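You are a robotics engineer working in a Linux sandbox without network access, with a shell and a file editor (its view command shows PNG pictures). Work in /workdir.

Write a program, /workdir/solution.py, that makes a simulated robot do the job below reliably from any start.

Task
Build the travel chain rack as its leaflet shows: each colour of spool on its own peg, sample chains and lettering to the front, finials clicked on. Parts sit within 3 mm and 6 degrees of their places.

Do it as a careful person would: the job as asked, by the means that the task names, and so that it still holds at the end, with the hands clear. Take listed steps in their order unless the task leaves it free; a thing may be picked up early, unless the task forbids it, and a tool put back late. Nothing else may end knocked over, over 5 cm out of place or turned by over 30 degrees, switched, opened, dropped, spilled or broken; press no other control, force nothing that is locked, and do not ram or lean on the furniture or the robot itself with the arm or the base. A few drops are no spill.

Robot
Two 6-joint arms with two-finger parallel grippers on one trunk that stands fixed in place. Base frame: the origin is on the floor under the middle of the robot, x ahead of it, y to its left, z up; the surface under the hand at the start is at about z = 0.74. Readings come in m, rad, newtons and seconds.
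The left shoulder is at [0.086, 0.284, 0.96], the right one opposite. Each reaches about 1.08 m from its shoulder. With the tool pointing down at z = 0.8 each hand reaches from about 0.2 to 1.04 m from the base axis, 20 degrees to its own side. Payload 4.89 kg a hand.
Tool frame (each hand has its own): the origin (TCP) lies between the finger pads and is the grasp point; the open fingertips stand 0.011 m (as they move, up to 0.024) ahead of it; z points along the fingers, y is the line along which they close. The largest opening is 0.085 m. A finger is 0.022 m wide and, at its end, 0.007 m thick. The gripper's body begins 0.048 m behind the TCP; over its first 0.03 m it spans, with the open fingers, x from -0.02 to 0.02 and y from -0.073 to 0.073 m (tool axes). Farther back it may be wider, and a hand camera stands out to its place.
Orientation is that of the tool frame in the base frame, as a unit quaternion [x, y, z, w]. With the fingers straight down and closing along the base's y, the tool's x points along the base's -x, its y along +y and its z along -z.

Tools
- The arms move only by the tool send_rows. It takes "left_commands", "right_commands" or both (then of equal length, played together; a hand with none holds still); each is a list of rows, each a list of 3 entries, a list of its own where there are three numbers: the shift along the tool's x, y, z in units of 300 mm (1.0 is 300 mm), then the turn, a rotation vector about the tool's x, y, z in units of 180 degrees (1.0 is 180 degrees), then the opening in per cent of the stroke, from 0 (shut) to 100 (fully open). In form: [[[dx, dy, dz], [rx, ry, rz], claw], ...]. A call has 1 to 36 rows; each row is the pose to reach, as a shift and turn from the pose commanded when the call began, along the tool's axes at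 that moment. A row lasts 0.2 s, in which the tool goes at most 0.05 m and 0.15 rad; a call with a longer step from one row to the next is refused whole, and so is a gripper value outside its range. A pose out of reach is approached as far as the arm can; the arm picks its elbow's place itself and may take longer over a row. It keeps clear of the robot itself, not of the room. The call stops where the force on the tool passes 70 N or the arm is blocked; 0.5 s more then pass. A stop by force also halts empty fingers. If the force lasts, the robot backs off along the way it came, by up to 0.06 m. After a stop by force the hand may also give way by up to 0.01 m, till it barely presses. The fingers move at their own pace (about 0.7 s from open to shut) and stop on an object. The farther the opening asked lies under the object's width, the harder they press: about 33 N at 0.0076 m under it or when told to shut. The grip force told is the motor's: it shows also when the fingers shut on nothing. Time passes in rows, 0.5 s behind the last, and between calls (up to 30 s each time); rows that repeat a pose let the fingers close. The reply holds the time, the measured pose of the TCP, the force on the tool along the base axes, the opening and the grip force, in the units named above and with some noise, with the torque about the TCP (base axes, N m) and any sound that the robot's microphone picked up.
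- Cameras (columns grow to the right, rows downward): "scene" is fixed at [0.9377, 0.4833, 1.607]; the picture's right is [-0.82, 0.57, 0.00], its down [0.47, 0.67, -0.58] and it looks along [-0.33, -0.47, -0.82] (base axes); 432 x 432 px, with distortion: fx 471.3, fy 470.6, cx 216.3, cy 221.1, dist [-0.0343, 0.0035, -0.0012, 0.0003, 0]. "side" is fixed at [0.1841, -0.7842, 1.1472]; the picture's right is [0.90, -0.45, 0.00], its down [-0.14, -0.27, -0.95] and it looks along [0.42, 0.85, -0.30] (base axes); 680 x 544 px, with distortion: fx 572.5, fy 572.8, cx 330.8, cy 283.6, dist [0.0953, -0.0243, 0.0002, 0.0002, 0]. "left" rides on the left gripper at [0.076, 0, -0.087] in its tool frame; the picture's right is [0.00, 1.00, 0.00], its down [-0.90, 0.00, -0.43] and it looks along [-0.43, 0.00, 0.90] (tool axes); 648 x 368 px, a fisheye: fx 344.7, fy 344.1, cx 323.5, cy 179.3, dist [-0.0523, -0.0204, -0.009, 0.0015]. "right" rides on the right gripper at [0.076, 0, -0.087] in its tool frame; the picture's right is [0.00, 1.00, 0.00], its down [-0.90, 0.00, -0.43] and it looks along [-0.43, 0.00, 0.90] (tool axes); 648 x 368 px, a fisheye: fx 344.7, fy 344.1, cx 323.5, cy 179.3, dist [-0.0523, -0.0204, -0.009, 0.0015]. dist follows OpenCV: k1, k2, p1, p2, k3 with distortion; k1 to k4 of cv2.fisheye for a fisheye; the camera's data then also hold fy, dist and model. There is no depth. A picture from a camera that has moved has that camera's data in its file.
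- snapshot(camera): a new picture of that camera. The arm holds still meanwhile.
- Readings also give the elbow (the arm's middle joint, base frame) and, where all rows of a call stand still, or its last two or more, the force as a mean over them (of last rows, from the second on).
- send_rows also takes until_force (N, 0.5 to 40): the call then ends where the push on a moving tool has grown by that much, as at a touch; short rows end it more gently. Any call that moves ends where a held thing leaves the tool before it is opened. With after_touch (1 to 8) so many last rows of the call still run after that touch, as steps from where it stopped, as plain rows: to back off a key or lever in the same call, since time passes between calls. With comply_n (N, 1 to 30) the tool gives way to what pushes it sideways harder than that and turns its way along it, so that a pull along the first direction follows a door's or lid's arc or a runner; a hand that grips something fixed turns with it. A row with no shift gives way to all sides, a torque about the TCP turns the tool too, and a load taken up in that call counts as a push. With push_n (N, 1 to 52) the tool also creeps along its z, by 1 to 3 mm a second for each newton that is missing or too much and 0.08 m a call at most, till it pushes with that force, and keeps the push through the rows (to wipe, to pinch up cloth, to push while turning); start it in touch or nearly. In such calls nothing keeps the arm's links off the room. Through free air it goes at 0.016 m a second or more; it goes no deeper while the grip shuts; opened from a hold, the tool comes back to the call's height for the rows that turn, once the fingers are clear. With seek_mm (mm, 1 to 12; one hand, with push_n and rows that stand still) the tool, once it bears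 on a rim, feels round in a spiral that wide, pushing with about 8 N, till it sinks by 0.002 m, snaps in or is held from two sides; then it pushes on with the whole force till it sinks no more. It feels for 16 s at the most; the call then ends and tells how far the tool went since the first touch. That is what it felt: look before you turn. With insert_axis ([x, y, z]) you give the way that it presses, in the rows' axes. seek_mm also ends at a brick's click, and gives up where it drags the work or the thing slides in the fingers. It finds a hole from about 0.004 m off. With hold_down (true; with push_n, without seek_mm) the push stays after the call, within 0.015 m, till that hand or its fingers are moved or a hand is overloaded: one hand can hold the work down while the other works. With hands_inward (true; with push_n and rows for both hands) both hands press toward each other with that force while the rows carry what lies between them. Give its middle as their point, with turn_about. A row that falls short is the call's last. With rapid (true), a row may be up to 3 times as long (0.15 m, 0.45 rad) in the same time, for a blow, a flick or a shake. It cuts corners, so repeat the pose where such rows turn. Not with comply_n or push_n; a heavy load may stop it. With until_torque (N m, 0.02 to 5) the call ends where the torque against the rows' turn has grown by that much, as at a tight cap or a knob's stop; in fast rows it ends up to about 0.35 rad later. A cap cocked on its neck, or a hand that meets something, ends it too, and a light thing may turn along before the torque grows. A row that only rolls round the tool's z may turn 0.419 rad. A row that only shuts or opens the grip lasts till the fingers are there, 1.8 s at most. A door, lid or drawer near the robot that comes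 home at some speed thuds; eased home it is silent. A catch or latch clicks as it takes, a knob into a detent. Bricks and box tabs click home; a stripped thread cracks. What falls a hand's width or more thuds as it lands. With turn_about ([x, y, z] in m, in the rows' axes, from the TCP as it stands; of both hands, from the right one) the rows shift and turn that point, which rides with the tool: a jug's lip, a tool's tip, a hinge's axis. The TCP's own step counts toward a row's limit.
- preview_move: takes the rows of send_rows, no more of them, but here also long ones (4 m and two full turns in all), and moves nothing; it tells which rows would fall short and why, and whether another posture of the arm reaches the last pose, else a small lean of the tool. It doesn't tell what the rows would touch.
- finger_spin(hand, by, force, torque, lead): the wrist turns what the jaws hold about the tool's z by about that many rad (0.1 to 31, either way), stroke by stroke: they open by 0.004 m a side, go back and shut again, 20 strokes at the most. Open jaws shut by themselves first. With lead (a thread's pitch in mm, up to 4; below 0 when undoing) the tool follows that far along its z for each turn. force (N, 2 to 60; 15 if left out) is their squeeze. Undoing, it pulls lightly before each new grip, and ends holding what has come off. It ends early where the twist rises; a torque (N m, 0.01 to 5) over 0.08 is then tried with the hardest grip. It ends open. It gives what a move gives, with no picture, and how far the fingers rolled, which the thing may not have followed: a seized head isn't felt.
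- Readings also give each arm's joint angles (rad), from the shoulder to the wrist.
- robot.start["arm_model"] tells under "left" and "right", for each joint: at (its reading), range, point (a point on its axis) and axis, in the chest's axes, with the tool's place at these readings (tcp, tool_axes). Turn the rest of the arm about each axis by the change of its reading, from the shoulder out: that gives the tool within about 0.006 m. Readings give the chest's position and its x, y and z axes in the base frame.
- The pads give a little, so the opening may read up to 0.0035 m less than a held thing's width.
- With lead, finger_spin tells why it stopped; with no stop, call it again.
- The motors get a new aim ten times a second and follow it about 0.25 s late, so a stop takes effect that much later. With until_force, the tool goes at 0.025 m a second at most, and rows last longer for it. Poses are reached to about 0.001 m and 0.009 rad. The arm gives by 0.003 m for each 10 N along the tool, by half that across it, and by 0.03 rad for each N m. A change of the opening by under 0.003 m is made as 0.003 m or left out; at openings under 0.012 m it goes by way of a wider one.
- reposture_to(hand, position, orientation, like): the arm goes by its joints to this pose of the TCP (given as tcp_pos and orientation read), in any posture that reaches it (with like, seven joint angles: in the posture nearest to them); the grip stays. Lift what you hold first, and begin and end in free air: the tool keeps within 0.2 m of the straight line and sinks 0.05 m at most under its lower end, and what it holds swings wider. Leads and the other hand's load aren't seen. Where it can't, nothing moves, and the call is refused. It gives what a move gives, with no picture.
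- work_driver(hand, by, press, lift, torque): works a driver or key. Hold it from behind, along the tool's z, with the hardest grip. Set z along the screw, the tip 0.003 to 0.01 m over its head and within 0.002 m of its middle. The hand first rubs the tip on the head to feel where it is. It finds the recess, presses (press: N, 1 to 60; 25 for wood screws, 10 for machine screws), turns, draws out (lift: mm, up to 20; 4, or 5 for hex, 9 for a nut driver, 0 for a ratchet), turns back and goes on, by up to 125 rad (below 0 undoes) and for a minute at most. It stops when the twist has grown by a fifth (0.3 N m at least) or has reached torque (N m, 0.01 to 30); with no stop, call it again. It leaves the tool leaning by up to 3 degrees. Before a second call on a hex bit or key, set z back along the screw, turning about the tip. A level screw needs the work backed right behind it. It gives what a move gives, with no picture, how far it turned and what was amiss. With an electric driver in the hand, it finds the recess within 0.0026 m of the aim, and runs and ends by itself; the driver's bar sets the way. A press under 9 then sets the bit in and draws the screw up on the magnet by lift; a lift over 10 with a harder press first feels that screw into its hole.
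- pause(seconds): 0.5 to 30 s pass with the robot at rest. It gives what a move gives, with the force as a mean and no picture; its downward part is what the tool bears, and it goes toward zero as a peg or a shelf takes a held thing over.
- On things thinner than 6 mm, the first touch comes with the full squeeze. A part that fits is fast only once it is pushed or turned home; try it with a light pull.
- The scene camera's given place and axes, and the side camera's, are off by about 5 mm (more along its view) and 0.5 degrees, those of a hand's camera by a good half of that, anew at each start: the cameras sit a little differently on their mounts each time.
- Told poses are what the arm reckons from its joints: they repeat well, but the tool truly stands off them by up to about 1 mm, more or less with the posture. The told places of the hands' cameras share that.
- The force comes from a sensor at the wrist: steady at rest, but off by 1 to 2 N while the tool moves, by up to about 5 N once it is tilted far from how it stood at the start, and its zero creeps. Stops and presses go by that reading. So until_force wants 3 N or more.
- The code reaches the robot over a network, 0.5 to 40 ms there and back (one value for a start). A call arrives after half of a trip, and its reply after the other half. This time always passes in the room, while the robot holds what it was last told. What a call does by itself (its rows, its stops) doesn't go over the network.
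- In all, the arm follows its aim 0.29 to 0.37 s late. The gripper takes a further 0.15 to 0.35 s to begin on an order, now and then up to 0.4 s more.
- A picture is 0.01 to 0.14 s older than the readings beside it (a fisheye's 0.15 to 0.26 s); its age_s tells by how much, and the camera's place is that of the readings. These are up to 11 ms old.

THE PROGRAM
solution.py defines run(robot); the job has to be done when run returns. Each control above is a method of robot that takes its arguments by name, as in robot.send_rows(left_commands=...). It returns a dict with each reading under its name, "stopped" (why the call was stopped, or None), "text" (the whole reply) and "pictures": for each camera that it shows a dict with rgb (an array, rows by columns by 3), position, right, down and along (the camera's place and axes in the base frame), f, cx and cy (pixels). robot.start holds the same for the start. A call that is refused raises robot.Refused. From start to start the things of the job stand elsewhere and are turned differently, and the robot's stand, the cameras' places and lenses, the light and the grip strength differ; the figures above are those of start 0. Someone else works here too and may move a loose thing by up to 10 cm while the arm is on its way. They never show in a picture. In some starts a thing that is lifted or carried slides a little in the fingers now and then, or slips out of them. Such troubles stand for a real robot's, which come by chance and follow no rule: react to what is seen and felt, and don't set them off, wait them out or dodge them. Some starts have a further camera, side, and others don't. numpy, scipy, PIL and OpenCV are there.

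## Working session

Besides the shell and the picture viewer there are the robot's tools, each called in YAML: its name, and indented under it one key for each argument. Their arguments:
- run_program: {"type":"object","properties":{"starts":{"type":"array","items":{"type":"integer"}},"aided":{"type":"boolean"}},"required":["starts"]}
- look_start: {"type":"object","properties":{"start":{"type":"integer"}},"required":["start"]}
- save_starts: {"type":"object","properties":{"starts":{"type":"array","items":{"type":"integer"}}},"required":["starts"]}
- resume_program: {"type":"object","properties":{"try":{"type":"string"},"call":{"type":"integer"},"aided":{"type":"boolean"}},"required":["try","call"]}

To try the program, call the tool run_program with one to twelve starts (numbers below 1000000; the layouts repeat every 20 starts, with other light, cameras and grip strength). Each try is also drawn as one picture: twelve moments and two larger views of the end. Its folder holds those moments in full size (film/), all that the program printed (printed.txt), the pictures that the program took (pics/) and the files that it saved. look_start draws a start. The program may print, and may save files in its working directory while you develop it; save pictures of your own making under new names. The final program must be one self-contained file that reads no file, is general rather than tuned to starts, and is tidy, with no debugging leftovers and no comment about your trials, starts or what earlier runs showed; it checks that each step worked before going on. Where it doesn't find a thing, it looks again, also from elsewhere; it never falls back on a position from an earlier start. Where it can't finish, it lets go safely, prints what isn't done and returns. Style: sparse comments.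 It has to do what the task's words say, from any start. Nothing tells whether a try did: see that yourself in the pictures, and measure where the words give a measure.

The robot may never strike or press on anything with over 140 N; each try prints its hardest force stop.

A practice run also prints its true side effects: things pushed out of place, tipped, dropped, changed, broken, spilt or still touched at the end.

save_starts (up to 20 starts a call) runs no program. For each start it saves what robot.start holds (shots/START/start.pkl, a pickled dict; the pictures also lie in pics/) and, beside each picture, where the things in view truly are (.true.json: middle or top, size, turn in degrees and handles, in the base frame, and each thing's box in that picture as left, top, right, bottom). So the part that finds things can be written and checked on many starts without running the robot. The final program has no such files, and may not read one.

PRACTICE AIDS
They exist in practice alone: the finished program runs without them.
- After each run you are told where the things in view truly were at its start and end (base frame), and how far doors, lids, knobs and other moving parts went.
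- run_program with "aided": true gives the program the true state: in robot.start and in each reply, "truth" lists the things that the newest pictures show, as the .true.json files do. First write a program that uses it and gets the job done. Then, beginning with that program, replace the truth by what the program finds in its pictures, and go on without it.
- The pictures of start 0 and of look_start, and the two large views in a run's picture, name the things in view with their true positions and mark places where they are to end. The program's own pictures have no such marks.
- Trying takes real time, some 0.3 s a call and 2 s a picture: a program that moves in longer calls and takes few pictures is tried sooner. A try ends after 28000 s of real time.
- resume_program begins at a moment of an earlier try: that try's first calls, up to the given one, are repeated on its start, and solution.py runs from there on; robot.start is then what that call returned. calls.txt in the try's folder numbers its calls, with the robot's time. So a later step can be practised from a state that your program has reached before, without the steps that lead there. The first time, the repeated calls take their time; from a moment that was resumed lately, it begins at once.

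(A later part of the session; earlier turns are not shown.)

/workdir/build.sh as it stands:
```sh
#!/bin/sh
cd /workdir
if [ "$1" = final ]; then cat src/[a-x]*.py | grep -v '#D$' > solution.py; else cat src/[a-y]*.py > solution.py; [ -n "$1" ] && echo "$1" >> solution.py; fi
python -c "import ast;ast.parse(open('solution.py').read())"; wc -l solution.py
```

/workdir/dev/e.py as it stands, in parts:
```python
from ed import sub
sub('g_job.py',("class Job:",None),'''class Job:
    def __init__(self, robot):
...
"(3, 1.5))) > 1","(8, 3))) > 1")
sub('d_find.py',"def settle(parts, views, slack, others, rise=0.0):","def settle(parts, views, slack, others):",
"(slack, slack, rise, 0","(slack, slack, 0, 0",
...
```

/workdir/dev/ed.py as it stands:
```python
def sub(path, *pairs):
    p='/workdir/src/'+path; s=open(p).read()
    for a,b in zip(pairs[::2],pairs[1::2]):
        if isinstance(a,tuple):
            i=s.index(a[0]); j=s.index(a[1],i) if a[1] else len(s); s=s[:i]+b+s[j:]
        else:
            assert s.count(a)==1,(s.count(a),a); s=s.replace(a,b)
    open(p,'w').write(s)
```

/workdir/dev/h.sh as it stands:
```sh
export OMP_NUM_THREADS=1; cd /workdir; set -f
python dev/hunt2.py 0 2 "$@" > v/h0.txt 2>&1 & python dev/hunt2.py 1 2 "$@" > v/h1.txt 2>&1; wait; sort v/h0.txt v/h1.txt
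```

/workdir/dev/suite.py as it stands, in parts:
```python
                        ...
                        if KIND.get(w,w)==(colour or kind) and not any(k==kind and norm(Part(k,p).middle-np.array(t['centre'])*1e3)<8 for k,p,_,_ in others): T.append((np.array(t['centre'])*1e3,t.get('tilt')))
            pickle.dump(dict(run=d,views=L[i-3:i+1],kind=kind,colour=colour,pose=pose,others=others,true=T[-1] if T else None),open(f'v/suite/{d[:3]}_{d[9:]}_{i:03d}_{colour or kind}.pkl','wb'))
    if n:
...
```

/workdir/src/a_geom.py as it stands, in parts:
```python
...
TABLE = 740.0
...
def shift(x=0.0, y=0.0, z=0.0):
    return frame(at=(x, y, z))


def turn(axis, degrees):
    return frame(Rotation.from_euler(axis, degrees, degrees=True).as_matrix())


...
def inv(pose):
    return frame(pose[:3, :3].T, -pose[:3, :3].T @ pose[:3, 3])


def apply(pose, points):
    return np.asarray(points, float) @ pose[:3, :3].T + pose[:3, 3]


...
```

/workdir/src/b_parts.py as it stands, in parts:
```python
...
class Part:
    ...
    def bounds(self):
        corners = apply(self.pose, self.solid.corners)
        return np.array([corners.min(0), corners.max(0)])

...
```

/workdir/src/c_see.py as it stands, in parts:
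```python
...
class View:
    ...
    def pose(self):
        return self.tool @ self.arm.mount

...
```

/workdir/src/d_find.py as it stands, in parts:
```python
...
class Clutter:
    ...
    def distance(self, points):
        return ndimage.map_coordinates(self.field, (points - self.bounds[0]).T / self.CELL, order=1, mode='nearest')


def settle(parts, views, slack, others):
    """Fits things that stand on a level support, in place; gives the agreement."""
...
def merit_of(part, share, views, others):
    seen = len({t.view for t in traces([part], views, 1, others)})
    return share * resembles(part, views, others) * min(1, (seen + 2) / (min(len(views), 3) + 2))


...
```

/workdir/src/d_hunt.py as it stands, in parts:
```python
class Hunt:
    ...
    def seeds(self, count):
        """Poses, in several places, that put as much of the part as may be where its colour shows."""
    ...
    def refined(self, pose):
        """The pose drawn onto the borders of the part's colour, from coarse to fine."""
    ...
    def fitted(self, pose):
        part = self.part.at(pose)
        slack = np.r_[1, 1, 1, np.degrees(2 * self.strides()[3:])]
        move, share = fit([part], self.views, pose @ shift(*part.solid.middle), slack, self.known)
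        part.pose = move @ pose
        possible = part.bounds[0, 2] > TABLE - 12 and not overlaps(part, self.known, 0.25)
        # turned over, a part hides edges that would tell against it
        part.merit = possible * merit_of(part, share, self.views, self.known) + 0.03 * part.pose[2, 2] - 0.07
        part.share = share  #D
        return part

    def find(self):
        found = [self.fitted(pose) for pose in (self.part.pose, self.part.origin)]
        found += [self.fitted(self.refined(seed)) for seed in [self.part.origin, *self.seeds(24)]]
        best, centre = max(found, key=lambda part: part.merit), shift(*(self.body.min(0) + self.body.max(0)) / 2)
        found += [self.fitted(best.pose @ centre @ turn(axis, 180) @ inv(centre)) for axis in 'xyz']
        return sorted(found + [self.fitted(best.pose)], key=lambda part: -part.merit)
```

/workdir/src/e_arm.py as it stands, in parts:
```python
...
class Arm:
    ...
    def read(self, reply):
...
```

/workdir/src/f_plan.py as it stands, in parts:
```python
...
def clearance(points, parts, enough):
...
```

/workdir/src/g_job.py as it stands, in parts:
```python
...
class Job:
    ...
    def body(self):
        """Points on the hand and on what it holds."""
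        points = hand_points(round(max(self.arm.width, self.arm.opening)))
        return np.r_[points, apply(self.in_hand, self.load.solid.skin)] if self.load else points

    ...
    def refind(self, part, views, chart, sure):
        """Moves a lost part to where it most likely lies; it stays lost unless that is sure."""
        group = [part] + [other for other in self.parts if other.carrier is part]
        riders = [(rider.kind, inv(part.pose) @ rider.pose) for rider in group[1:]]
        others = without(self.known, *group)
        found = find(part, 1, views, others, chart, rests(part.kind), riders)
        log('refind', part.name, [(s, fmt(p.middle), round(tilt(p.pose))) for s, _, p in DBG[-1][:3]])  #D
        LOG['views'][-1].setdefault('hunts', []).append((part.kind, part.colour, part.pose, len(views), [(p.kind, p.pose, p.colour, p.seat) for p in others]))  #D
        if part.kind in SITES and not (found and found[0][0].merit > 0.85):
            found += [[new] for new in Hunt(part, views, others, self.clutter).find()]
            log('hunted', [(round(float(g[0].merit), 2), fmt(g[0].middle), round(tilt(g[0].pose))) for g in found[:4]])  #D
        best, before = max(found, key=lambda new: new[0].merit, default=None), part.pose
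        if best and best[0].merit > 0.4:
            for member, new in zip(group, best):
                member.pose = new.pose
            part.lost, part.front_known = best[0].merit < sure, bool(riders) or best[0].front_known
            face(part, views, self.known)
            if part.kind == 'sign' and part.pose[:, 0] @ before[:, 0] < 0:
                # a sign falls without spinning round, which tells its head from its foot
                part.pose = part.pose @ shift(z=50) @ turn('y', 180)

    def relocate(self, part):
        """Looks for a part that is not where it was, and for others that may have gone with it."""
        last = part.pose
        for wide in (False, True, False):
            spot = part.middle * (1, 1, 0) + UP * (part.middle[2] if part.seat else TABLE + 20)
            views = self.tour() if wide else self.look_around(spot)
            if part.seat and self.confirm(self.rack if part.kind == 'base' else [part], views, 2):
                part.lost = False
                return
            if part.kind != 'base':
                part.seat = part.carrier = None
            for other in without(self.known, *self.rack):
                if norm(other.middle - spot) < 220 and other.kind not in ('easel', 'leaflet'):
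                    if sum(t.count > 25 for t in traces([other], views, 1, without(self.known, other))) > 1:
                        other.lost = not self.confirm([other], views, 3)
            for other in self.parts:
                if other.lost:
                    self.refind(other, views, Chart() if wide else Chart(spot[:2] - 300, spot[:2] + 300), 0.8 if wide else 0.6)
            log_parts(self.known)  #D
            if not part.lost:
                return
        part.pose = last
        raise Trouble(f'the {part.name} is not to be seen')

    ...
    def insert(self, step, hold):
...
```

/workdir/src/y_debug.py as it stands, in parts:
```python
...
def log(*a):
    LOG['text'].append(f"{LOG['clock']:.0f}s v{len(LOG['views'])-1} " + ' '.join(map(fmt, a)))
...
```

```bash
cd /workdir && export OMP_NUM_THREADS=1 && python - <<'E'
import sys; sys.path.insert(0,'dev')
from ed import sub
sub('d_hunt.py',("    def find(self):",None),'''    def find(self):
        def best():
            return max(found, key=lambda part: part.merit).pose

        found = [self.fitted(pose) for pose in (self.part.pose, self.part.origin)]
        found += [self.fitted(self.refined(seed)) for seed in [self.part.origin, *self.seeds(24)]]
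        centre = shift(*(self.body.min(0) + self.body.max(0)) / 2)
        for axis in 'xyz':
            found.append(self.fitted(self.refined(best())))
            found.append(self.fitted(best() @ centre @ turn(axis, 180) @ inv(centre)))
        return sorted(found, key=lambda part: -part.merit)


''',"""        # turned over, a part hides edges that would tell against it
        part.merit = possible * merit_of(part, share, self.views, self.known) + 0.03 * part.pose[2, 2] - 0.07
""","""        part.merit = possible * self.clutter.discount(part) * merit_of(part, share, self.views, self.known)
        # turned over, a part hides edges that would tell against it
        part.merit += 0.03 * part.pose[2, 2] - 0.07
""")
sub('d_find.py',"""mode='nearest')


def settle""","""mode='nearest')

    def discount(self, part):
        """What a find is worth there: other things may well look like the part."""
        return 1 - 0.25 * (self.distance(apply(part.pose, part.solid.core)) < 15).mean()


def settle""")
sub('g_job.py',"""        log('refind',""","""        for new, *_ in found:
            new.merit *= self.clutter.discount(new)
        log('refind',""","append((part.kind, part.colour, part.pose, len(views),","append((part.kind, part.colour, (part.pose, part.origin), len(views),")
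s=open('dev/suite.py').read().replace("pose=pose,","**(dict(pose=pose[0],origin=pose[1]) if isinstance(pose,tuple) else dict(pose=pose)),");open('dev/suite.py','w').write(s)
E
time sh dev/h.sh '*64*cheek' '*sign' '*finial'; ./build.sh
```

```text
013_63_100_sign 0.87(0.94) [776.9 174.8 761.9] t88/None alt 0.26 10s
013_64_034_cheek 0.60(0.67) d2 t82/88 alt 0.39 13s
013_64_147_finial 0.61(0.71) [814.4 72.7 750.8] t150/None alt 0.46 9s
013_64_152_finial 0.45(0.50) [788.9 52.7 765.2] t56/None alt 0.34 8s
013_67_121_finial 0.96(1.00) [693.8 323.9 749.9] t0/None alt 0.46 8s
013_67_134_sign 0.78(0.85) [695.4 339.9 743.5] t88/None alt 0.51 9s
013_67_139_sign 0.83(0.90) [689.0 345.8 742.0] t90/None alt 0.46 9s
013_68_099_finial 0.70(0.76) [674.1 349.6 767.4] t74/None alt 0.33 8s
013_68_099_sign 0.84(0.88) [632.6 328.1 775.1] t8/None alt 0.33 7s
013_68_116_finial 0.46(0.53) [552.8 630.4 747.4] t86/None alt 0.34 7s
013_68_116_sign 0.62(0.67) [943.7 627.1 802.0] t67/None alt 0.54 8s
013_78_079_finial 0.58(0.63) [962.7 571.1 892.6] t53/None alt 0.39 7s
013_78_083_finial 0.58(0.63) [961.5 569.8 893.3] t45/None alt 0.48 7s
1835 solution.py  File "<stdin>", line 25
    def settle""","""mode='nearest')
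                  ^^^^^^^^^^^^^^^^^^
SyntaxError: invalid syntax. Perhaps you forgot a comma?

real	1m0.025s
user	1m47.630s
sys	0m2.889s
```

```bash
cd /workdir && export OMP_NUM_THREADS=1 && python - <<'E'
import sys; sys.path.insert(0,'dev')
from ed import sub
sub('d_hunt.py',("    def find(self):",None),'''    def find(self):
        def best():
            return max(found, key=lambda part: part.merit).pose

        found = [self.fitted(pose) for pose in (self.part.pose, self.part.origin)]
        found += [self.fitted(self.refined(seed)) for seed in [self.part.origin, *self.seeds(24)]]
        centre = shift(*(self.body.min(0) + self.body.max(0)) / 2)
        for axis in 'xyz':
            found.append(self.fitted(self.refined(best())))
            found.append(self.fitted(best() @ centre @ turn(axis, 180) @ inv(centre)))
        return sorted(found, key=lambda part: -part.merit)


''',"""        # turned over, a part hides edges that would tell against it
        part.merit = possible * merit_of(part, share, self.views, self.known) + 0.03 * part.pose[2, 2] - 0.07
""","""        part.merit = possible * self.clutter.discount(part) * merit_of(part, share, self.views, self.known)
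        # turned over, a part hides edges that would tell against it
        part.merit += 0.03 * part.pose[2, 2] - 0.07
""")
sub('d_find.py',"\n\ndef settle",'''
    def discount(self, part):
        """What a find is worth there: other things may well look like the part."""
        return 1 - 0.25 * (self.distance(apply(part.pose, part.solid.core)) < 15).mean()


def settle''')
sub('g_job.py',"""        log('refind',""","""        for new, *_ in found:
            new.merit *= self.clutter.discount(new)
        log('refind',""","append((part.kind, part.colour, part.pose, len(views),","append((part.kind, part.colour, (part.pose, part.origin), len(views),")
s=open('dev/suite.py').read().replace("pose=pose,","**(dict(pose=pose[0],origin=pose[1]) if isinstance(pose,tuple) else dict(pose=pose)),");open('dev/suite.py','w').write(s)
E
time sh dev/h.sh '*64*cheek' '*sign' '*finial'; ./build.sh
```

```text
013_63_100_sign 0.87(0.94) [776.9 174.8 761.9] t88/None alt 0.26 9s
013_64_034_cheek 0.87(0.94) d2 t88/88 alt 0.39 13s
013_64_147_finial 0.61(0.71) [814.4 72.7 750.8] t150/None alt 0.46 9s
013_64_152_finial 0.45(0.50) [788.9 52.7 765.2] t56/None alt 0.34 9s
013_67_121_finial 0.96(1.00) [693.8 323.9 750.1] t0/None alt 0.46 9s
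013_67_134_sign 0.81(0.91) [695.5 340.8 742.3] t92/None alt 0.50 10s
013_67_139_sign 0.80(0.90) [689.0 345.7 742.0] t89/None alt 0.41 13s
013_68_099_finial 0.83(0.90) [674.2 349.3 766.8] t87/None alt 0.33 10s
013_68_099_sign 0.84(0.88) [632.6 328.1 775.1] t8/None alt 0.33 9s
013_68_116_finial 0.39(0.47) [733.4 556.6 839.5] t37/None alt 0.33 8s
013_68_116_sign 0.60(0.75) [937.3 647.6 805.1] t76/None alt 0.58 10s
013_78_079_finial 0.58(0.63) [963.2 571.4 892.1] t56/None alt 0.39 9s
013_78_083_finial 0.61(0.66) [962.8 569.6 892.3] t49/None alt 0.48 8s
1847 solution.py
real	1m8.294s
user	2m1.093s
sys	0m2.821s
```

```bash
cd /workdir && export OMP_NUM_THREADS=1 && python - <<'E'
import sys; sys.path.insert(0,'dev')
from ed import sub
sub('d_hunt.py',"""        # turned over,""","""        if part.bounds[0, 2] > TABLE + 8 and clearance(apply(part.pose, part.solid.skin), self.known, 8) == 8:
            part.merit *= 0.75
        # turned over,""")
sub('g_job.py',"for wide in (False, True, False):","for wide, sure in ((False, 0.7), (False, 0.55), (True, 0.8), (False, 0.55)):",", 0.8 if wide else 0.6)",", sure)")
E
sh dev/h.sh '*78*finial' '*68*sign'; ./build.sh
```

```text
013_68_099_sign 0.84(0.88) [632.6 328.1 775.1] t8/None alt 0.25 12s
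013_68_116_sign 0.59(0.64) [1018.6 597.5 764.3] t69/None alt 0.42 11s
013_78_079_finial 0.42(0.63) [963.2 571.4 892.1] t56/None alt 0.39 9s
013_78_083_finial 0.44(0.66) [962.8 569.6 892.3] t49/None alt 0.33 9s
1849 solution.py
```

run_program:
  starts: [110,111,113,114,117,119,101,103,104,107,108,109]

```text
start 110: the program ran to its end; ended at 614 s after 307 calls; force stops 0; side effects: none; picture: runs/014_start110/film.png
truly, at the start (base frame, m): travel rack base middle [0.637, 0.105, 0.75], turned -82.0 degrees; stepped plywood cheek middle [0.689, 0.345, 0.849], turned -83.0 degrees; stepped plywood cheek middle [0.697, 0.285, 0.849], turned -83.0 degrees; peg shelf middle [0.381, -0.14, 0.758], turned 132.0 degrees; velvet sample bar middle [0.673, -0.2, 0.766], turned -91.0 degrees; peg shelf middle [0.566, -0.192, 0.758], turned -85.0 degrees; velvet sample bar middle [0.776, -0.11, 0.766], turned 88.0 degrees; red painted spool middle [0.48, 0.117, 0.762], turned 102.0 degrees; blue painted spool middle [0.403, 0.313, 0.762], turned 97.0 degrees; yellow painted spool middle [0.442, 0.016, 0.762], turned 70.0 degrees; green painted spool middle [0.418, 0.242, 0.762], turned 105.0 degrees; black painted spool middle [0.518, 0.296, 0.762], turned 100.0 degrees; pink painted spool middle [0.501, 0.003, 0.762], turned 62.0 degrees; white painted spool middle [0.456, 0.331, 0.762], turned -59.0 degrees; purple painted spool middle [0.453, 0.188, 0.762], turned -145.0 degrees; grooved top rail middle [0.626, -0.15, 0.747], turned -88.0 degrees
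truly, at the end (base frame, m): travel rack base middle [0.637, 0.105, 0.75], turned -82.0 degrees; stepped plywood cheek middle [0.624, 0.194, 0.851], turned -82.0 degrees; stepped plywood cheek middle [0.65, 0.016, 0.851], turned -82.0 degrees; peg shelf middle [0.606, 0.101, 0.819], turned 98.0 degrees; velvet sample bar middle [0.641, 0.105, 0.844], turned -81.0 degrees; peg shelf middle [0.672, 0.11, 0.864], turned -82.0 degrees; velvet sample bar middle [0.576, 0.096, 0.799], turned -82.0 degrees; red painted spool middle [0.597, 0.16, 0.833], turned 121.0 degrees; blue painted spool middle [0.603, 0.121, 0.833], turned 151.0 degrees; yellow painted spool middle [0.609, 0.081, 0.833], turned 153.0 degrees; green painted spool middle [0.615, 0.042, 0.833], turned 167.0 degrees; black painted spool middle [0.664, 0.17, 0.878], turned 140.0 degrees; pink painted spool middle [0.669, 0.13, 0.878], turned 37.0 degrees; white painted spool middle [0.675, 0.091, 0.878], turned -120.0 degrees; purple painted spool middle [0.68, 0.05, 0.878], turned 179.0 degrees; grooved top rail middle [0.702, 0.114, 0.938], turned -82.0 degrees

start 111: the program ran to its end; ended at 640 s after 308 calls; force stops 0; side effects: none; picture: runs/014_start111/film.png
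truly, at the start (base frame, m): travel rack base middle [0.737, 0.12, 0.75], turned -112.0 degrees; stepped plywood cheek middle [0.76, 0.355, 0.849], turned -89.0 degrees; stepped plywood cheek middle [0.761, 0.295, 0.849], turned -89.0 degrees; peg shelf middle [0.365, -0.114, 0.758], turned -79.0 degrees; velvet sample bar middle [0.766, -0.145, 0.766], turned -86.0 degrees; peg shelf middle [0.58, -0.147, 0.758], turned -99.0 degrees; velvet sample bar middle [0.834, -0.152, 0.766], turned -88.0 degrees; red painted spool middle [0.568, 0.129, 0.762], turned 67.0 degrees; blue painted spool middle [0.491, 0.301, 0.762], turned 69.0 degrees; yellow painted spool middle [0.499, 0.099, 0.762], turned 58.0 degrees; green painted spool middle [0.506, 0.185, 0.762], turned 83.0 degrees; black painted spool middle [0.563, 0.274, 0.762], turned 62.0 degrees; pink painted spool middle [0.545, 0.027, 0.762], turned 3.0 degrees; white painted spool middle [0.476, 0.38, 0.762], turned -158.0 degrees; purple painted spool middle [0.583, 0.217, 0.762], turned -18.0 degrees; grooved top rail middle [0.674, -0.189, 0.747], turned -100.0 degrees
truly, at the end (base frame, m): travel rack base middle [0.737, 0.12, 0.75], turned -112.0 degrees; stepped plywood cheek middle [0.771, 0.203, 0.851], turned -112.0 degrees; stepped plywood cheek middle [0.703, 0.037, 0.851], turned -112.0 degrees; peg shelf middle [0.708, 0.132, 0.819], turned 68.0 degrees; velvet sample bar middle [0.68, 0.143, 0.799], turned -112.0 degrees; peg shelf middle [0.77, 0.106, 0.864], turned 68.0 degrees; velvet sample bar middle [0.741, 0.118, 0.844], turned -112.0 degrees; red painted spool middle [0.731, 0.187, 0.833], turned 60.0 degrees; blue painted spool middle [0.716, 0.15, 0.833], turned 1.0 degrees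; yellow painted spool middle [0.701, 0.113, 0.833], turned 0.0 degrees; green painted spool middle [0.686, 0.076, 0.833], turned 121.0 degrees; black painted spool middle [0.793, 0.162, 0.878], turned 76.0 degrees; pink painted spool middle [0.778, 0.125, 0.878], turned 71.0 degrees; white painted spool middle [0.762, 0.088, 0.878], turned -134.0 degrees; purple painted spool middle [0.747, 0.051, 0.878], turned -105.0 degrees; grooved top rail middle [0.799, 0.095, 0.938], turned 68.0 degrees

start 113: the program ran to its end; ended at 779 s after 353 calls; force stops 0; side effects: none; picture: runs/014_start113/film.png
truly, at the start (base frame, m): travel rack base middle [0.718, -0.059, 0.75], turned -90.0 degrees; stepped plywood cheek middle [0.764, 0.194, 0.849], turned -100.0 degrees; stepped plywood cheek middle [0.754, 0.135, 0.849], turned -100.0 degrees; peg shelf middle [0.52, -0.268, 0.758], turned 88.0 degrees; velvet sample bar middle [0.904, -0.401, 0.766], turned 14.0 degrees; peg shelf middle [0.686, -0.306, 0.758], turned -89.0 degrees; velvet sample bar middle [0.902, -0.336, 0.766], turned -3.0 degrees; red painted spool middle [0.554, -0.056, 0.762], turned -103.0 degrees; blue painted spool middle [0.501, 0.149, 0.762], turned 120.0 degrees; yellow painted spool middle [0.595, -0.222, 0.762], turned -168.0 degrees; green painted spool middle [0.587, 0.181, 0.762], turned 96.0 degrees; black painted spool middle [0.544, 0.053, 0.762], turned 89.0 degrees; pink painted spool middle [0.565, -0.121, 0.762], turned -86.0 degrees; white painted spool middle [0.597, 0.266, 0.762], turned 94.0 degrees; purple painted spool middle [0.601, 0.048, 0.762], turned 58.0 degrees; grooved top rail middle [0.738, -0.295, 0.747], turned -90.0 degrees
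truly, at the end (base frame, m): travel rack base middle [0.718, -0.059, 0.75], turned -90.0 degrees; stepped plywood cheek middle [0.717, 0.031, 0.851], turned -89.0 degrees; stepped plywood cheek middle [0.718, -0.149, 0.851], turned -90.0 degrees; peg shelf middle [0.687, -0.059, 0.819], turned 91.0 degrees; velvet sample bar middle [0.657, -0.059, 0.799], turned -89.0 degrees; peg shelf middle [0.753, -0.059, 0.864], turned 91.0 degrees; velvet sample bar middle [0.722, -0.06, 0.844], turned -90.0 degrees; red painted spool middle [0.686, 0.001, 0.833], turned -133.0 degrees; blue painted spool middle [0.686, -0.039, 0.833], turned 112.0 degrees; yellow painted spool middle [0.687, -0.079, 0.833], turned -112.0 degrees; green painted spool middle [0.687, -0.119, 0.833], turned 114.0 degrees; black painted spool middle [0.752, 0.001, 0.878], turned 97.0 degrees; pink painted spool middle [0.752, -0.039, 0.878], turned -40.0 degrees; white painted spool middle [0.753, -0.08, 0.878], turned -157.0 degrees; purple painted spool middle [0.754, -0.119, 0.878], turned -38.0 degrees; grooved top rail middle [0.783, -0.058, 0.938], turned -89.0 degrees
the white spool slipped out; trying again
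the finial has been moved; trying again

start 114: the program ran to its end; ended at 728 s after 440 calls; force stops 0; side effects: none; picture: runs/014_start114/film.png
truly, at the start (base frame, m): travel rack base middle [0.803, 0.028, 0.75], turned 1.0 degrees; stepped plywood cheek middle [0.822, 0.256, 0.849], turned -83.0 degrees; stepped plywood cheek middle [0.83, 0.197, 0.849], turned -83.0 degrees; peg shelf middle [0.637, -0.225, 0.758], turned -85.0 degrees; velvet sample bar middle [0.733, -0.214, 0.766], turned -106.0 degrees; peg shelf middle [0.489, -0.07, 0.758], turned 90.0 degrees; velvet sample bar middle [0.902, -0.204, 0.766], turned -98.0 degrees; red painted spool middle [0.603, 0.025, 0.762], turned 103.0 degrees; blue painted spool middle [0.777, 0.328, 0.762], turned 58.0 degrees; yellow painted spool middle [0.614, -0.041, 0.762], turned 110.0 degrees; green painted spool middle [0.56, 0.163, 0.762], turned 40.0 degrees; black painted spool middle [0.648, 0.2, 0.762], turned 176.0 degrees; pink painted spool middle [0.651, 0.024, 0.762], turned 86.0 degrees; white painted spool middle [0.638, 0.299, 0.762], turned 65.0 degrees; purple painted spool middle [0.595, 0.111, 0.762], turned 92.0 degrees; grooved top rail middle [0.832, -0.212, 0.747], turned -85.0 degrees
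truly, at the end (base frame, m): travel rack base middle [0.803, 0.028, 0.75], turned 1.0 degrees; stepped plywood cheek middle [0.473, 0.193, 0.843], turned -45.0 degrees; stepped plywood cheek middle [0.893, 0.03, 0.851], turned 1.0 degrees; peg shelf middle [0.637, -0.225, 0.758], turned -85.0 degrees; velvet sample bar middle [0.733, -0.214, 0.766], turned -106.0 degrees; peg shelf middle [0.489, -0.07, 0.758], turned 90.0 degrees; velvet sample bar middle [0.902, -0.204, 0.766], turned -98.0 degrees; red painted spool middle [0.603, 0.025, 0.762], turned 103.0 degrees; blue painted spool middle [0.777, 0.328, 0.762], turned 58.0 degrees; yellow painted spool middle [0.614, -0.041, 0.762], turned 110.0 degrees; green painted spool middle [0.56, 0.163, 0.762], turned 40.0 degrees; black painted spool middle [0.648, 0.2, 0.762], turned 176.0 degrees; pink painted spool middle [0.651, 0.024, 0.762], turned 86.0 degrees; white painted spool middle [0.638, 0.299, 0.762], turned 65.0 degrees; purple painted spool middle [0.595, 0.111, 0.762], turned 92.0 degrees; grooved top rail middle [0.832, -0.212, 0.747], turned -85.0 degrees
the cheek does not go onto its seat; trying again
the cheek does not go onto its seat; trying again
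the cheek does not go onto its seat; trying again
the cheek does not go onto its seat; trying again
the cheek does not go onto its seat; trying again
the cheek does not go onto its seat; trying again
the cheek does not go onto its seat; trying again
the cheek has been moved; trying again
stopping: the cheek takes too many tries
not done: cheek
not done: shelf
not done: shelf
not done: black spool
not done: pink spool
not done: white spool
not done: purple spool
not done: red spool
not done: blue spool
not done: yellow spool
not done: green spool
not done: bar
not done: bar
not done: rail
not done: finial
not done: finial
not done: sign

start 117: the program ran to its end; ended at 661 s after 311 calls; force stops 0; side effects: none; picture: runs/014_start117/film.png
truly, at the start (base frame, m): travel rack base middle [0.654, -0.094, 0.75], turned -97.0 degrees; stepped plywood cheek middle [0.656, 0.129, 0.849], turned -92.0 degrees; stepped plywood cheek middle [0.654, 0.069, 0.849], turned -92.0 degrees; peg shelf middle [0.402, -0.393, 0.758], turned -24.0 degrees; velvet sample bar middle [0.7, -0.356, 0.766], turned -102.0 degrees; peg shelf middle [0.565, -0.381, 0.758], turned -94.0 degrees; velvet sample bar middle [0.768, -0.345, 0.766], turned -90.0 degrees; red painted spool middle [0.496, -0.078, 0.762], turned 96.0 degrees; blue painted spool middle [0.441, 0.171, 0.762], turned 110.0 degrees; yellow painted spool middle [0.433, -0.162, 0.762], turned 95.0 degrees; green painted spool middle [0.407, 0.032, 0.762], turned 69.0 degrees; black painted spool middle [0.46, 0.036, 0.762], turned 71.0 degrees; pink painted spool middle [0.505, -0.194, 0.762], turned 106.0 degrees; white painted spool middle [0.447, 0.227, 0.762], turned 62.0 degrees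; purple painted spool middle [0.443, -0.04, 0.762], turned -63.0 degrees; grooved top rail middle [0.642, -0.361, 0.747], turned -90.0 degrees
truly, at the end (base frame, m): travel rack base middle [0.654, -0.095, 0.75], turned -98.0 degrees; stepped plywood cheek middle [0.665, -0.006, 0.851], turned -98.0 degrees; stepped plywood cheek middle [0.641, -0.184, 0.851], turned -98.0 degrees; peg shelf middle [0.623, -0.091, 0.819], turned -98.0 degrees; velvet sample bar middle [0.657, -0.096, 0.844], turned -98.0 degrees; peg shelf middle [0.688, -0.1, 0.864], turned 82.0 degrees; velvet sample bar middle [0.593, -0.087, 0.799], turned -98.0 degrees; red painted spool middle [0.631, -0.032, 0.833], turned 59.0 degrees; blue painted spool middle [0.626, -0.071, 0.833], turned 13.0 degrees; yellow painted spool middle [0.62, -0.111, 0.833], turned 27.0 degrees; green painted spool middle [0.615, -0.151, 0.833], turned 60.0 degrees; black painted spool middle [0.696, -0.04, 0.878], turned 63.0 degrees; pink painted spool middle [0.691, -0.079, 0.878], turned 144.0 degrees; white painted spool middle [0.686, -0.119, 0.878], turned 29.0 degrees; purple painted spool middle [0.68, -0.159, 0.878], turned -162.0 degrees; grooved top rail middle [0.718, -0.104, 0.938], turned 82.0 degrees

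start 119: the program ran to its end; ended at 677 s after 310 calls; force stops 0; side effects: none; picture: runs/014_start119/film.png
truly, at the start (base frame, m): travel rack base middle [0.727, 0.062, 0.75], turned 107.0 degrees; stepped plywood cheek middle [0.713, 0.297, 0.849], turned -89.0 degrees; stepped plywood cheek middle [0.715, 0.237, 0.849], turned -89.0 degrees; peg shelf middle [0.564, -0.191, 0.758], turned -95.0 degrees; velvet sample bar middle [0.736, -0.191, 0.766], turned -106.0 degrees; peg shelf middle [0.637, -0.206, 0.758], turned -96.0 degrees; velvet sample bar middle [0.855, -0.287, 0.766], turned 80.0 degrees; red painted spool middle [0.548, 0.075, 0.762], turned 92.0 degrees; blue painted spool middle [0.474, 0.201, 0.762], turned 77.0 degrees; yellow painted spool middle [0.498, 0.022, 0.762], turned 113.0 degrees; green painted spool middle [0.553, 0.269, 0.762], turned 142.0 degrees; black painted spool middle [0.562, 0.184, 0.762], turned 61.0 degrees; pink painted spool middle [0.549, -0.03, 0.762], turned 99.0 degrees; white painted spool middle [0.686, 0.359, 0.762], turned 123.0 degrees; purple painted spool middle [0.484, 0.08, 0.762], turned 96.0 degrees; grooved top rail middle [0.376, -0.137, 0.747], turned -110.0 degrees
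truly, at the end (base frame, m): travel rack base middle [0.727, 0.062, 0.75], turned 107.0 degrees; stepped plywood cheek middle [0.754, -0.024, 0.851], turned 108.0 degrees; stepped plywood cheek middle [0.7, 0.148, 0.851], turned 108.0 degrees; peg shelf middle [0.757, 0.072, 0.819], turned -72.0 degrees; velvet sample bar middle [0.724, 0.061, 0.844], turned 107.0 degrees; peg shelf middle [0.694, 0.052, 0.864], turned -73.0 degrees; velvet sample bar middle [0.785, 0.08, 0.799], turned 108.0 degrees; red painted spool middle [0.775, 0.015, 0.833], turned 131.0 degrees; blue painted spool middle [0.763, 0.053, 0.833], turned 155.0 degrees; yellow painted spool middle [0.751, 0.091, 0.833], turned -154.0 degrees; green painted spool middle [0.739, 0.129, 0.833], turned -155.0 degrees; black painted spool middle [0.713, -0.004, 0.878], turned -21.0 degrees; pink painted spool middle [0.7, 0.033, 0.878], turned 86.0 degrees; white painted spool middle [0.688, 0.071, 0.878], turned 26.0 degrees; purple painted spool middle [0.676, 0.109, 0.878], turned 83.0 degrees; grooved top rail middle [0.665, 0.043, 0.938], turned -72.0 degrees

start 101: the program ran to its end; ended at 645 s after 310 calls; force stops 0; side effects: none; picture: runs/014_start101/film.png
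truly, at the start (base frame, m): travel rack base middle [0.693, -0.04, 0.75], turned 1.0 degrees; stepped plywood cheek middle [0.703, 0.21, 0.849], turned -90.0 degrees; stepped plywood cheek middle [0.702, 0.15, 0.849], turned -90.0 degrees; peg shelf middle [0.402, -0.181, 0.758], turned 92.0 degrees; velvet sample bar middle [0.753, -0.277, 0.766], turned -99.0 degrees; peg shelf middle [0.607, -0.284, 0.758], turned -97.0 degrees; velvet sample bar middle [0.815, -0.289, 0.766], turned -87.0 degrees; red painted spool middle [0.542, -0.016, 0.762], turned 89.0 degrees; blue painted spool middle [0.488, 0.093, 0.762], turned 113.0 degrees; yellow painted spool middle [0.512, -0.164, 0.762], turned 127.0 degrees; green painted spool middle [0.433, 0.042, 0.762], turned 82.0 degrees; black painted spool middle [0.483, 0.018, 0.762], turned -116.0 degrees; pink painted spool middle [0.507, -0.109, 0.762], turned -40.0 degrees; white painted spool middle [0.482, 0.293, 0.762], turned -14.0 degrees; purple painted spool middle [0.484, -0.035, 0.762], turned 108.0 degrees; grooved top rail middle [0.672, -0.292, 0.747], turned -88.0 degrees
truly, at the end (base frame, m): travel rack base middle [0.693, -0.04, 0.75], turned 1.0 degrees; stepped plywood cheek middle [0.783, -0.038, 0.851], turned 1.0 degrees; stepped plywood cheek middle [0.603, -0.042, 0.851], turned 1.0 degrees; peg shelf middle [0.694, -0.071, 0.819], turned 1.0 degrees; velvet sample bar middle [0.694, -0.101, 0.799], turned 1.0 degrees; peg shelf middle [0.692, -0.005, 0.864], turned -179.0 degrees; velvet sample bar middle [0.693, -0.036, 0.844], turned 1.0 degrees; red painted spool middle [0.634, -0.072, 0.833], turned -172.0 degrees; blue painted spool middle [0.673, -0.071, 0.833], turned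 23.0 degrees; yellow painted spool middle [0.714, -0.071, 0.833], turned 68.0 degrees; green painted spool middle [0.753, -0.07, 0.833], turned -8.0 degrees; black painted spool middle [0.633, -0.006, 0.878], turned -160.0 degrees; pink painted spool middle [0.673, -0.005, 0.878], turned -69.0 degrees; white painted spool middle [0.713, -0.004, 0.878], turned -72.0 degrees; purple painted spool middle [0.753, -0.004, 0.878], turned 93.0 degrees; grooved top rail middle [0.692, 0.025, 0.938], turned -179.0 degrees

start 103: the program ran to its end; ended at 681 s after 322 calls; force stops 0; side effects: none; picture: runs/014_start103/film.png
truly, at the start (base frame, m): travel rack base middle [0.723, -0.004, 0.75], turned 18.0 degrees; stepped plywood cheek middle [0.771, 0.248, 0.849], turned -88.0 degrees; stepped plywood cheek middle [0.774, 0.188, 0.849], turned -88.0 degrees; peg shelf middle [0.4, -0.138, 0.758], turned -89.0 degrees; velvet sample bar middle [0.741, -0.326, 0.766], turned 84.0 degrees; peg shelf middle [0.492, -0.297, 0.758], turned 89.0 degrees; velvet sample bar middle [0.875, -0.32, 0.766], turned 59.0 degrees; red painted spool middle [0.545, 0.025, 0.762], turned 84.0 degrees; blue painted spool middle [0.486, 0.214, 0.762], turned 106.0 degrees; yellow painted spool middle [0.608, -0.158, 0.762], turned -114.0 degrees; green painted spool middle [0.564, 0.212, 0.762], turned -44.0 degrees; black painted spool middle [0.623, 0.213, 0.762], turned 91.0 degrees; pink painted spool middle [0.511, -0.046, 0.762], turned 98.0 degrees; white painted spool middle [0.417, 0.236, 0.762], turned 111.0 degrees; purple painted spool middle [0.582, 0.141, 0.762], turned 98.0 degrees; grooved top rail middle [0.623, -0.335, 0.747], turned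 50.0 degrees
truly, at the end (base frame, m): travel rack base middle [0.723, -0.004, 0.75], turned 18.0 degrees; stepped plywood cheek middle [0.637, -0.033, 0.851], turned 18.0 degrees; stepped plywood cheek middle [0.808, 0.023, 0.851], turned 18.0 degrees; peg shelf middle [0.712, 0.027, 0.864], turned 18.0 degrees; velvet sample bar middle [0.741, -0.063, 0.799], turned 18.0 degrees; peg shelf middle [0.732, -0.035, 0.819], turned -162.0 degrees; velvet sample bar middle [0.721, -0.001, 0.844], turned 18.0 degrees; red painted spool middle [0.676, -0.054, 0.833], turned 56.0 degrees; blue painted spool middle [0.714, -0.041, 0.833], turned 85.0 degrees; yellow painted spool middle [0.751, -0.029, 0.833], turned -111.0 degrees; green painted spool middle [0.789, -0.017, 0.833], turned -48.0 degrees; black painted spool middle [0.655, 0.009, 0.878], turned 65.0 degrees; pink painted spool middle [0.693, 0.021, 0.878], turned 116.0 degrees; white painted spool middle [0.731, 0.033, 0.878], turned 114.0 degrees; purple painted spool middle [0.768, 0.046, 0.878], turned 146.0 degrees; grooved top rail middle [0.702, 0.057, 0.938], turned 18.0 degrees
the rail slipped out; trying again

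start 104: the program ran to its end; ended at 634 s after 309 calls; force stops 0; side effects: none; picture: runs/014_start104/film.png
truly, at the start (base frame, m): travel rack base middle [0.808, -0.052, 0.75], turned -90.0 degrees; stepped plywood cheek middle [0.816, 0.177, 0.849], turned -89.0 degrees; stepped plywood cheek middle [0.817, 0.117, 0.849], turned -89.0 degrees; peg shelf middle [0.574, -0.278, 0.758], turned -44.0 degrees; velvet sample bar middle [0.825, -0.295, 0.766], turned -89.0 degrees; peg shelf middle [0.717, -0.292, 0.758], turned -87.0 degrees; velvet sample bar middle [0.992, -0.336, 0.766], turned 24.0 degrees; red painted spool middle [0.693, -0.024, 0.762], turned 81.0 degrees; blue painted spool middle [0.586, 0.22, 0.762], turned 55.0 degrees; yellow painted spool middle [0.592, -0.1, 0.762], turned 126.0 degrees; green painted spool middle [0.559, 0.121, 0.762], turned 106.0 degrees; black painted spool middle [0.64, 0.136, 0.762], turned -142.0 degrees; pink painted spool middle [0.669, -0.111, 0.762], turned 78.0 degrees; white painted spool middle [0.672, 0.276, 0.762], turned 117.0 degrees; purple painted spool middle [0.573, -0.039, 0.762], turned 166.0 degrees; grooved top rail middle [0.778, -0.29, 0.747], turned -92.0 degrees
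truly, at the end (base frame, m): travel rack base middle [0.808, -0.052, 0.75], turned -90.0 degrees; stepped plywood cheek middle [0.808, 0.038, 0.851], turned -90.0 degrees; stepped plywood cheek middle [0.808, -0.143, 0.851], turned -90.0 degrees; peg shelf middle [0.778, -0.053, 0.819], turned -90.0 degrees; velvet sample bar middle [0.813, -0.053, 0.844], turned -90.0 degrees; peg shelf middle [0.843, -0.053, 0.864], turned 91.0 degrees; velvet sample bar middle [0.747, -0.053, 0.799], turned -90.0 degrees; red painted spool middle [0.777, 0.007, 0.833], turned 67.0 degrees; blue painted spool middle [0.778, -0.033, 0.833], turned 56.0 degrees; yellow painted spool middle [0.778, -0.074, 0.833], turned 157.0 degrees; green painted spool middle [0.778, -0.113, 0.833], turned 113.0 degrees; black painted spool middle [0.843, 0.007, 0.878], turned -141.0 degrees; pink painted spool middle [0.843, -0.032, 0.878], turned 128.0 degrees; white painted spool middle [0.844, -0.072, 0.878], turned 118.0 degrees; purple painted spool middle [0.844, -0.112, 0.878], turned 76.0 degrees; grooved top rail middle [0.873, -0.052, 0.938], turned -90.0 degrees

start 107: the program ran to its end; ended at 644 s after 310 calls; force stops 0; side effects: none; picture: runs/014_start107/film.png
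truly, at the start (base frame, m): travel rack base middle [0.709, 0.03, 0.75], turned -91.0 degrees; stepped plywood cheek middle [0.695, 0.257, 0.849], turned -84.0 degrees; stepped plywood cheek middle [0.701, 0.198, 0.849], turned -84.0 degrees; peg shelf middle [0.406, 0.066, 0.758], turned -81.0 degrees; velvet sample bar middle [0.71, -0.283, 0.766], turned -91.0 degrees; peg shelf middle [0.583, -0.291, 0.758], turned -87.0 degrees; velvet sample bar middle [0.778, -0.26, 0.766], turned 94.0 degrees; red painted spool middle [0.587, 0.008, 0.762], turned 126.0 degrees; blue painted spool middle [0.469, 0.252, 0.762], turned 69.0 degrees; yellow painted spool middle [0.467, -0.144, 0.762], turned -31.0 degrees; green painted spool middle [0.536, 0.197, 0.762], turned 159.0 degrees; black painted spool middle [0.553, 0.096, 0.762], turned 63.0 degrees; pink painted spool middle [0.528, -0.117, 0.762], turned -56.0 degrees; white painted spool middle [0.491, 0.318, 0.762], turned 88.0 degrees; purple painted spool middle [0.479, 0.039, 0.762], turned 120.0 degrees; grooved top rail middle [0.656, -0.269, 0.747], turned -87.0 degrees
truly, at the end (base frame, m): travel rack base middle [0.709, 0.03, 0.75], turned -91.0 degrees; stepped plywood cheek middle [0.711, 0.12, 0.851], turned -91.0 degrees; stepped plywood cheek middle [0.708, -0.059, 0.851], turned -91.0 degrees; peg shelf middle [0.678, 0.031, 0.819], turned -91.0 degrees; velvet sample bar middle [0.648, 0.032, 0.799], turned -91.0 degrees; peg shelf middle [0.745, 0.03, 0.864], turned -91.0 degrees; velvet sample bar middle [0.714, 0.03, 0.844], turned -91.0 degrees; red painted spool middle [0.68, 0.091, 0.833], turned 157.0 degrees; blue painted spool middle [0.679, 0.052, 0.833], turned 21.0 degrees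; yellow painted spool middle [0.678, 0.011, 0.833], turned 59.0 degrees; green painted spool middle [0.677, -0.029, 0.833], turned -143.0 degrees; black painted spool middle [0.746, 0.09, 0.878], turned 107.0 degrees; pink painted spool middle [0.745, 0.05, 0.878], turned -71.0 degrees; white painted spool middle [0.745, 0.01, 0.878], turned 95.0 degrees; purple painted spool middle [0.744, -0.031, 0.878], turned 89.0 degrees; grooved top rail middle [0.775, 0.03, 0.938], turned -91.0 degrees

start 108: the program ran to its end; ended at 741 s after 342 calls; force stops 0; side effects: none; picture: runs/014_start108/film.png
truly, at the start (base frame, m): travel rack base middle [0.698, 0.111, 0.75], turned -90.0 degrees; stepped plywood cheek middle [0.74, 0.351, 0.849], turned -94.0 degrees; stepped plywood cheek middle [0.736, 0.291, 0.849], turned -94.0 degrees; peg shelf middle [0.485, 0.062, 0.758], turned 83.0 degrees; velvet sample bar middle [0.73, -0.151, 0.766], turned -91.0 degrees; peg shelf middle [0.534, -0.162, 0.758], turned 153.0 degrees; velvet sample bar middle [0.856, -0.257, 0.766], turned -77.0 degrees; red painted spool middle [0.551, 0.128, 0.762], turned 80.0 degrees; blue painted spool middle [0.473, 0.256, 0.762], turned 66.0 degrees; yellow painted spool middle [0.613, -0.042, 0.762], turned -71.0 degrees; green painted spool middle [0.561, 0.312, 0.762], turned 82.0 degrees; black painted spool middle [0.555, 0.266, 0.762], turned 88.0 degrees; pink painted spool middle [0.587, 0.012, 0.762], turned 87.0 degrees; white painted spool middle [0.457, 0.388, 0.762], turned 90.0 degrees; purple painted spool middle [0.531, 0.214, 0.762], turned 70.0 degrees; grooved top rail middle [0.682, -0.157, 0.747], turned -95.0 degrees
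truly, at the end (base frame, m): travel rack base middle [0.698, 0.111, 0.75], turned -90.0 degrees; stepped plywood cheek middle [0.699, 0.021, 0.851], turned -90.0 degrees; stepped plywood cheek middle [0.697, 0.201, 0.851], turned -90.0 degrees; peg shelf middle [0.733, 0.111, 0.864], turned 90.0 degrees; velvet sample bar middle [0.637, 0.11, 0.799], turned -89.0 degrees; peg shelf middle [0.667, 0.111, 0.819], turned 90.0 degrees; velvet sample bar middle [0.702, 0.11, 0.844], turned -90.0 degrees; red painted spool middle [0.667, 0.171, 0.833], turned 95.0 degrees; blue painted spool middle [0.668, 0.132, 0.833], turned 21.0 degrees; yellow painted spool middle [0.667, 0.092, 0.833], turned -101.0 degrees; green painted spool middle [0.668, 0.051, 0.833], turned 127.0 degrees; black painted spool middle [0.733, 0.171, 0.878], turned 74.0 degrees; pink painted spool middle [0.733, 0.131, 0.878], turned -37.0 degrees; white painted spool middle [0.733, 0.091, 0.878], turned 9.0 degrees; purple painted spool middle [0.733, 0.051, 0.878], turned 26.0 degrees; grooved top rail middle [0.764, 0.111, 0.938], turned -90.0 degrees
the pink spool slipped out; trying again

start 109: the program ran to its end; ended at 672 s after 316 calls; force stops 0; side effects: none; picture: runs/014_start109/film.png
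truly, at the start (base frame, m): travel rack base middle [0.762, 0.006, 0.75], turned -99.0 degrees; stepped plywood cheek middle [0.816, 0.255, 0.849], turned -82.0 degrees; stepped plywood cheek middle [0.824, 0.195, 0.849], turned -82.0 degrees; peg shelf middle [0.471, -0.194, 0.758], turned 89.0 degrees; velvet sample bar middle [0.809, -0.284, 0.766], turned -95.0 degrees; peg shelf middle [0.577, -0.359, 0.758], turned -109.0 degrees; velvet sample bar middle [0.963, -0.295, 0.766], turned -37.0 degrees; red painted spool middle [0.614, 0.015, 0.762], turned 117.0 degrees; blue painted spool middle [0.552, 0.148, 0.762], turned -127.0 degrees; yellow painted spool middle [0.561, -0.131, 0.762], turned 20.0 degrees; green painted spool middle [0.495, 0.143, 0.762], turned 85.0 degrees; black painted spool middle [0.622, 0.16, 0.762], turned 65.0 degrees; pink painted spool middle [0.568, -0.054, 0.762], turned 106.0 degrees; white painted spool middle [0.538, 0.33, 0.762], turned 44.0 degrees; purple painted spool middle [0.603, 0.084, 0.762], turned 118.0 degrees; grooved top rail middle [0.76, -0.243, 0.747], turned -87.0 degrees
truly, at the end (base frame, m): travel rack base middle [0.762, 0.006, 0.75], turned -99.0 degrees; stepped plywood cheek middle [0.747, -0.082, 0.851], turned -99.0 degrees; stepped plywood cheek middle [0.777, 0.095, 0.851], turned -100.0 degrees; peg shelf middle [0.732, 0.012, 0.819], turned 81.0 degrees; velvet sample bar middle [0.766, 0.006, 0.844], turned -99.0 degrees; peg shelf middle [0.796, 0.0, 0.864], turned -99.0 degrees; velvet sample bar middle [0.702, 0.016, 0.799], turned -99.0 degrees; red painted spool middle [0.742, 0.071, 0.833], turned 78.0 degrees; blue painted spool middle [0.735, 0.032, 0.833], turned -135.0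 degrees; yellow painted spool middle [0.728, -0.008, 0.833], turned 26.0 degrees; green painted spool middle [0.722, -0.048, 0.833], turned 76.0 degrees; black painted spool middle [0.806, 0.06, 0.878], turned 100.0 degrees; pink painted spool middle [0.8, 0.02, 0.878], turned 67.0 degrees; white painted spool middle [0.793, -0.02, 0.878], turned -25.0 degrees; purple painted spool middle [0.787, -0.059, 0.878], turned -176.0 degrees; grooved top rail middle [0.827, -0.004, 0.938], turned -99.0 degrees
```

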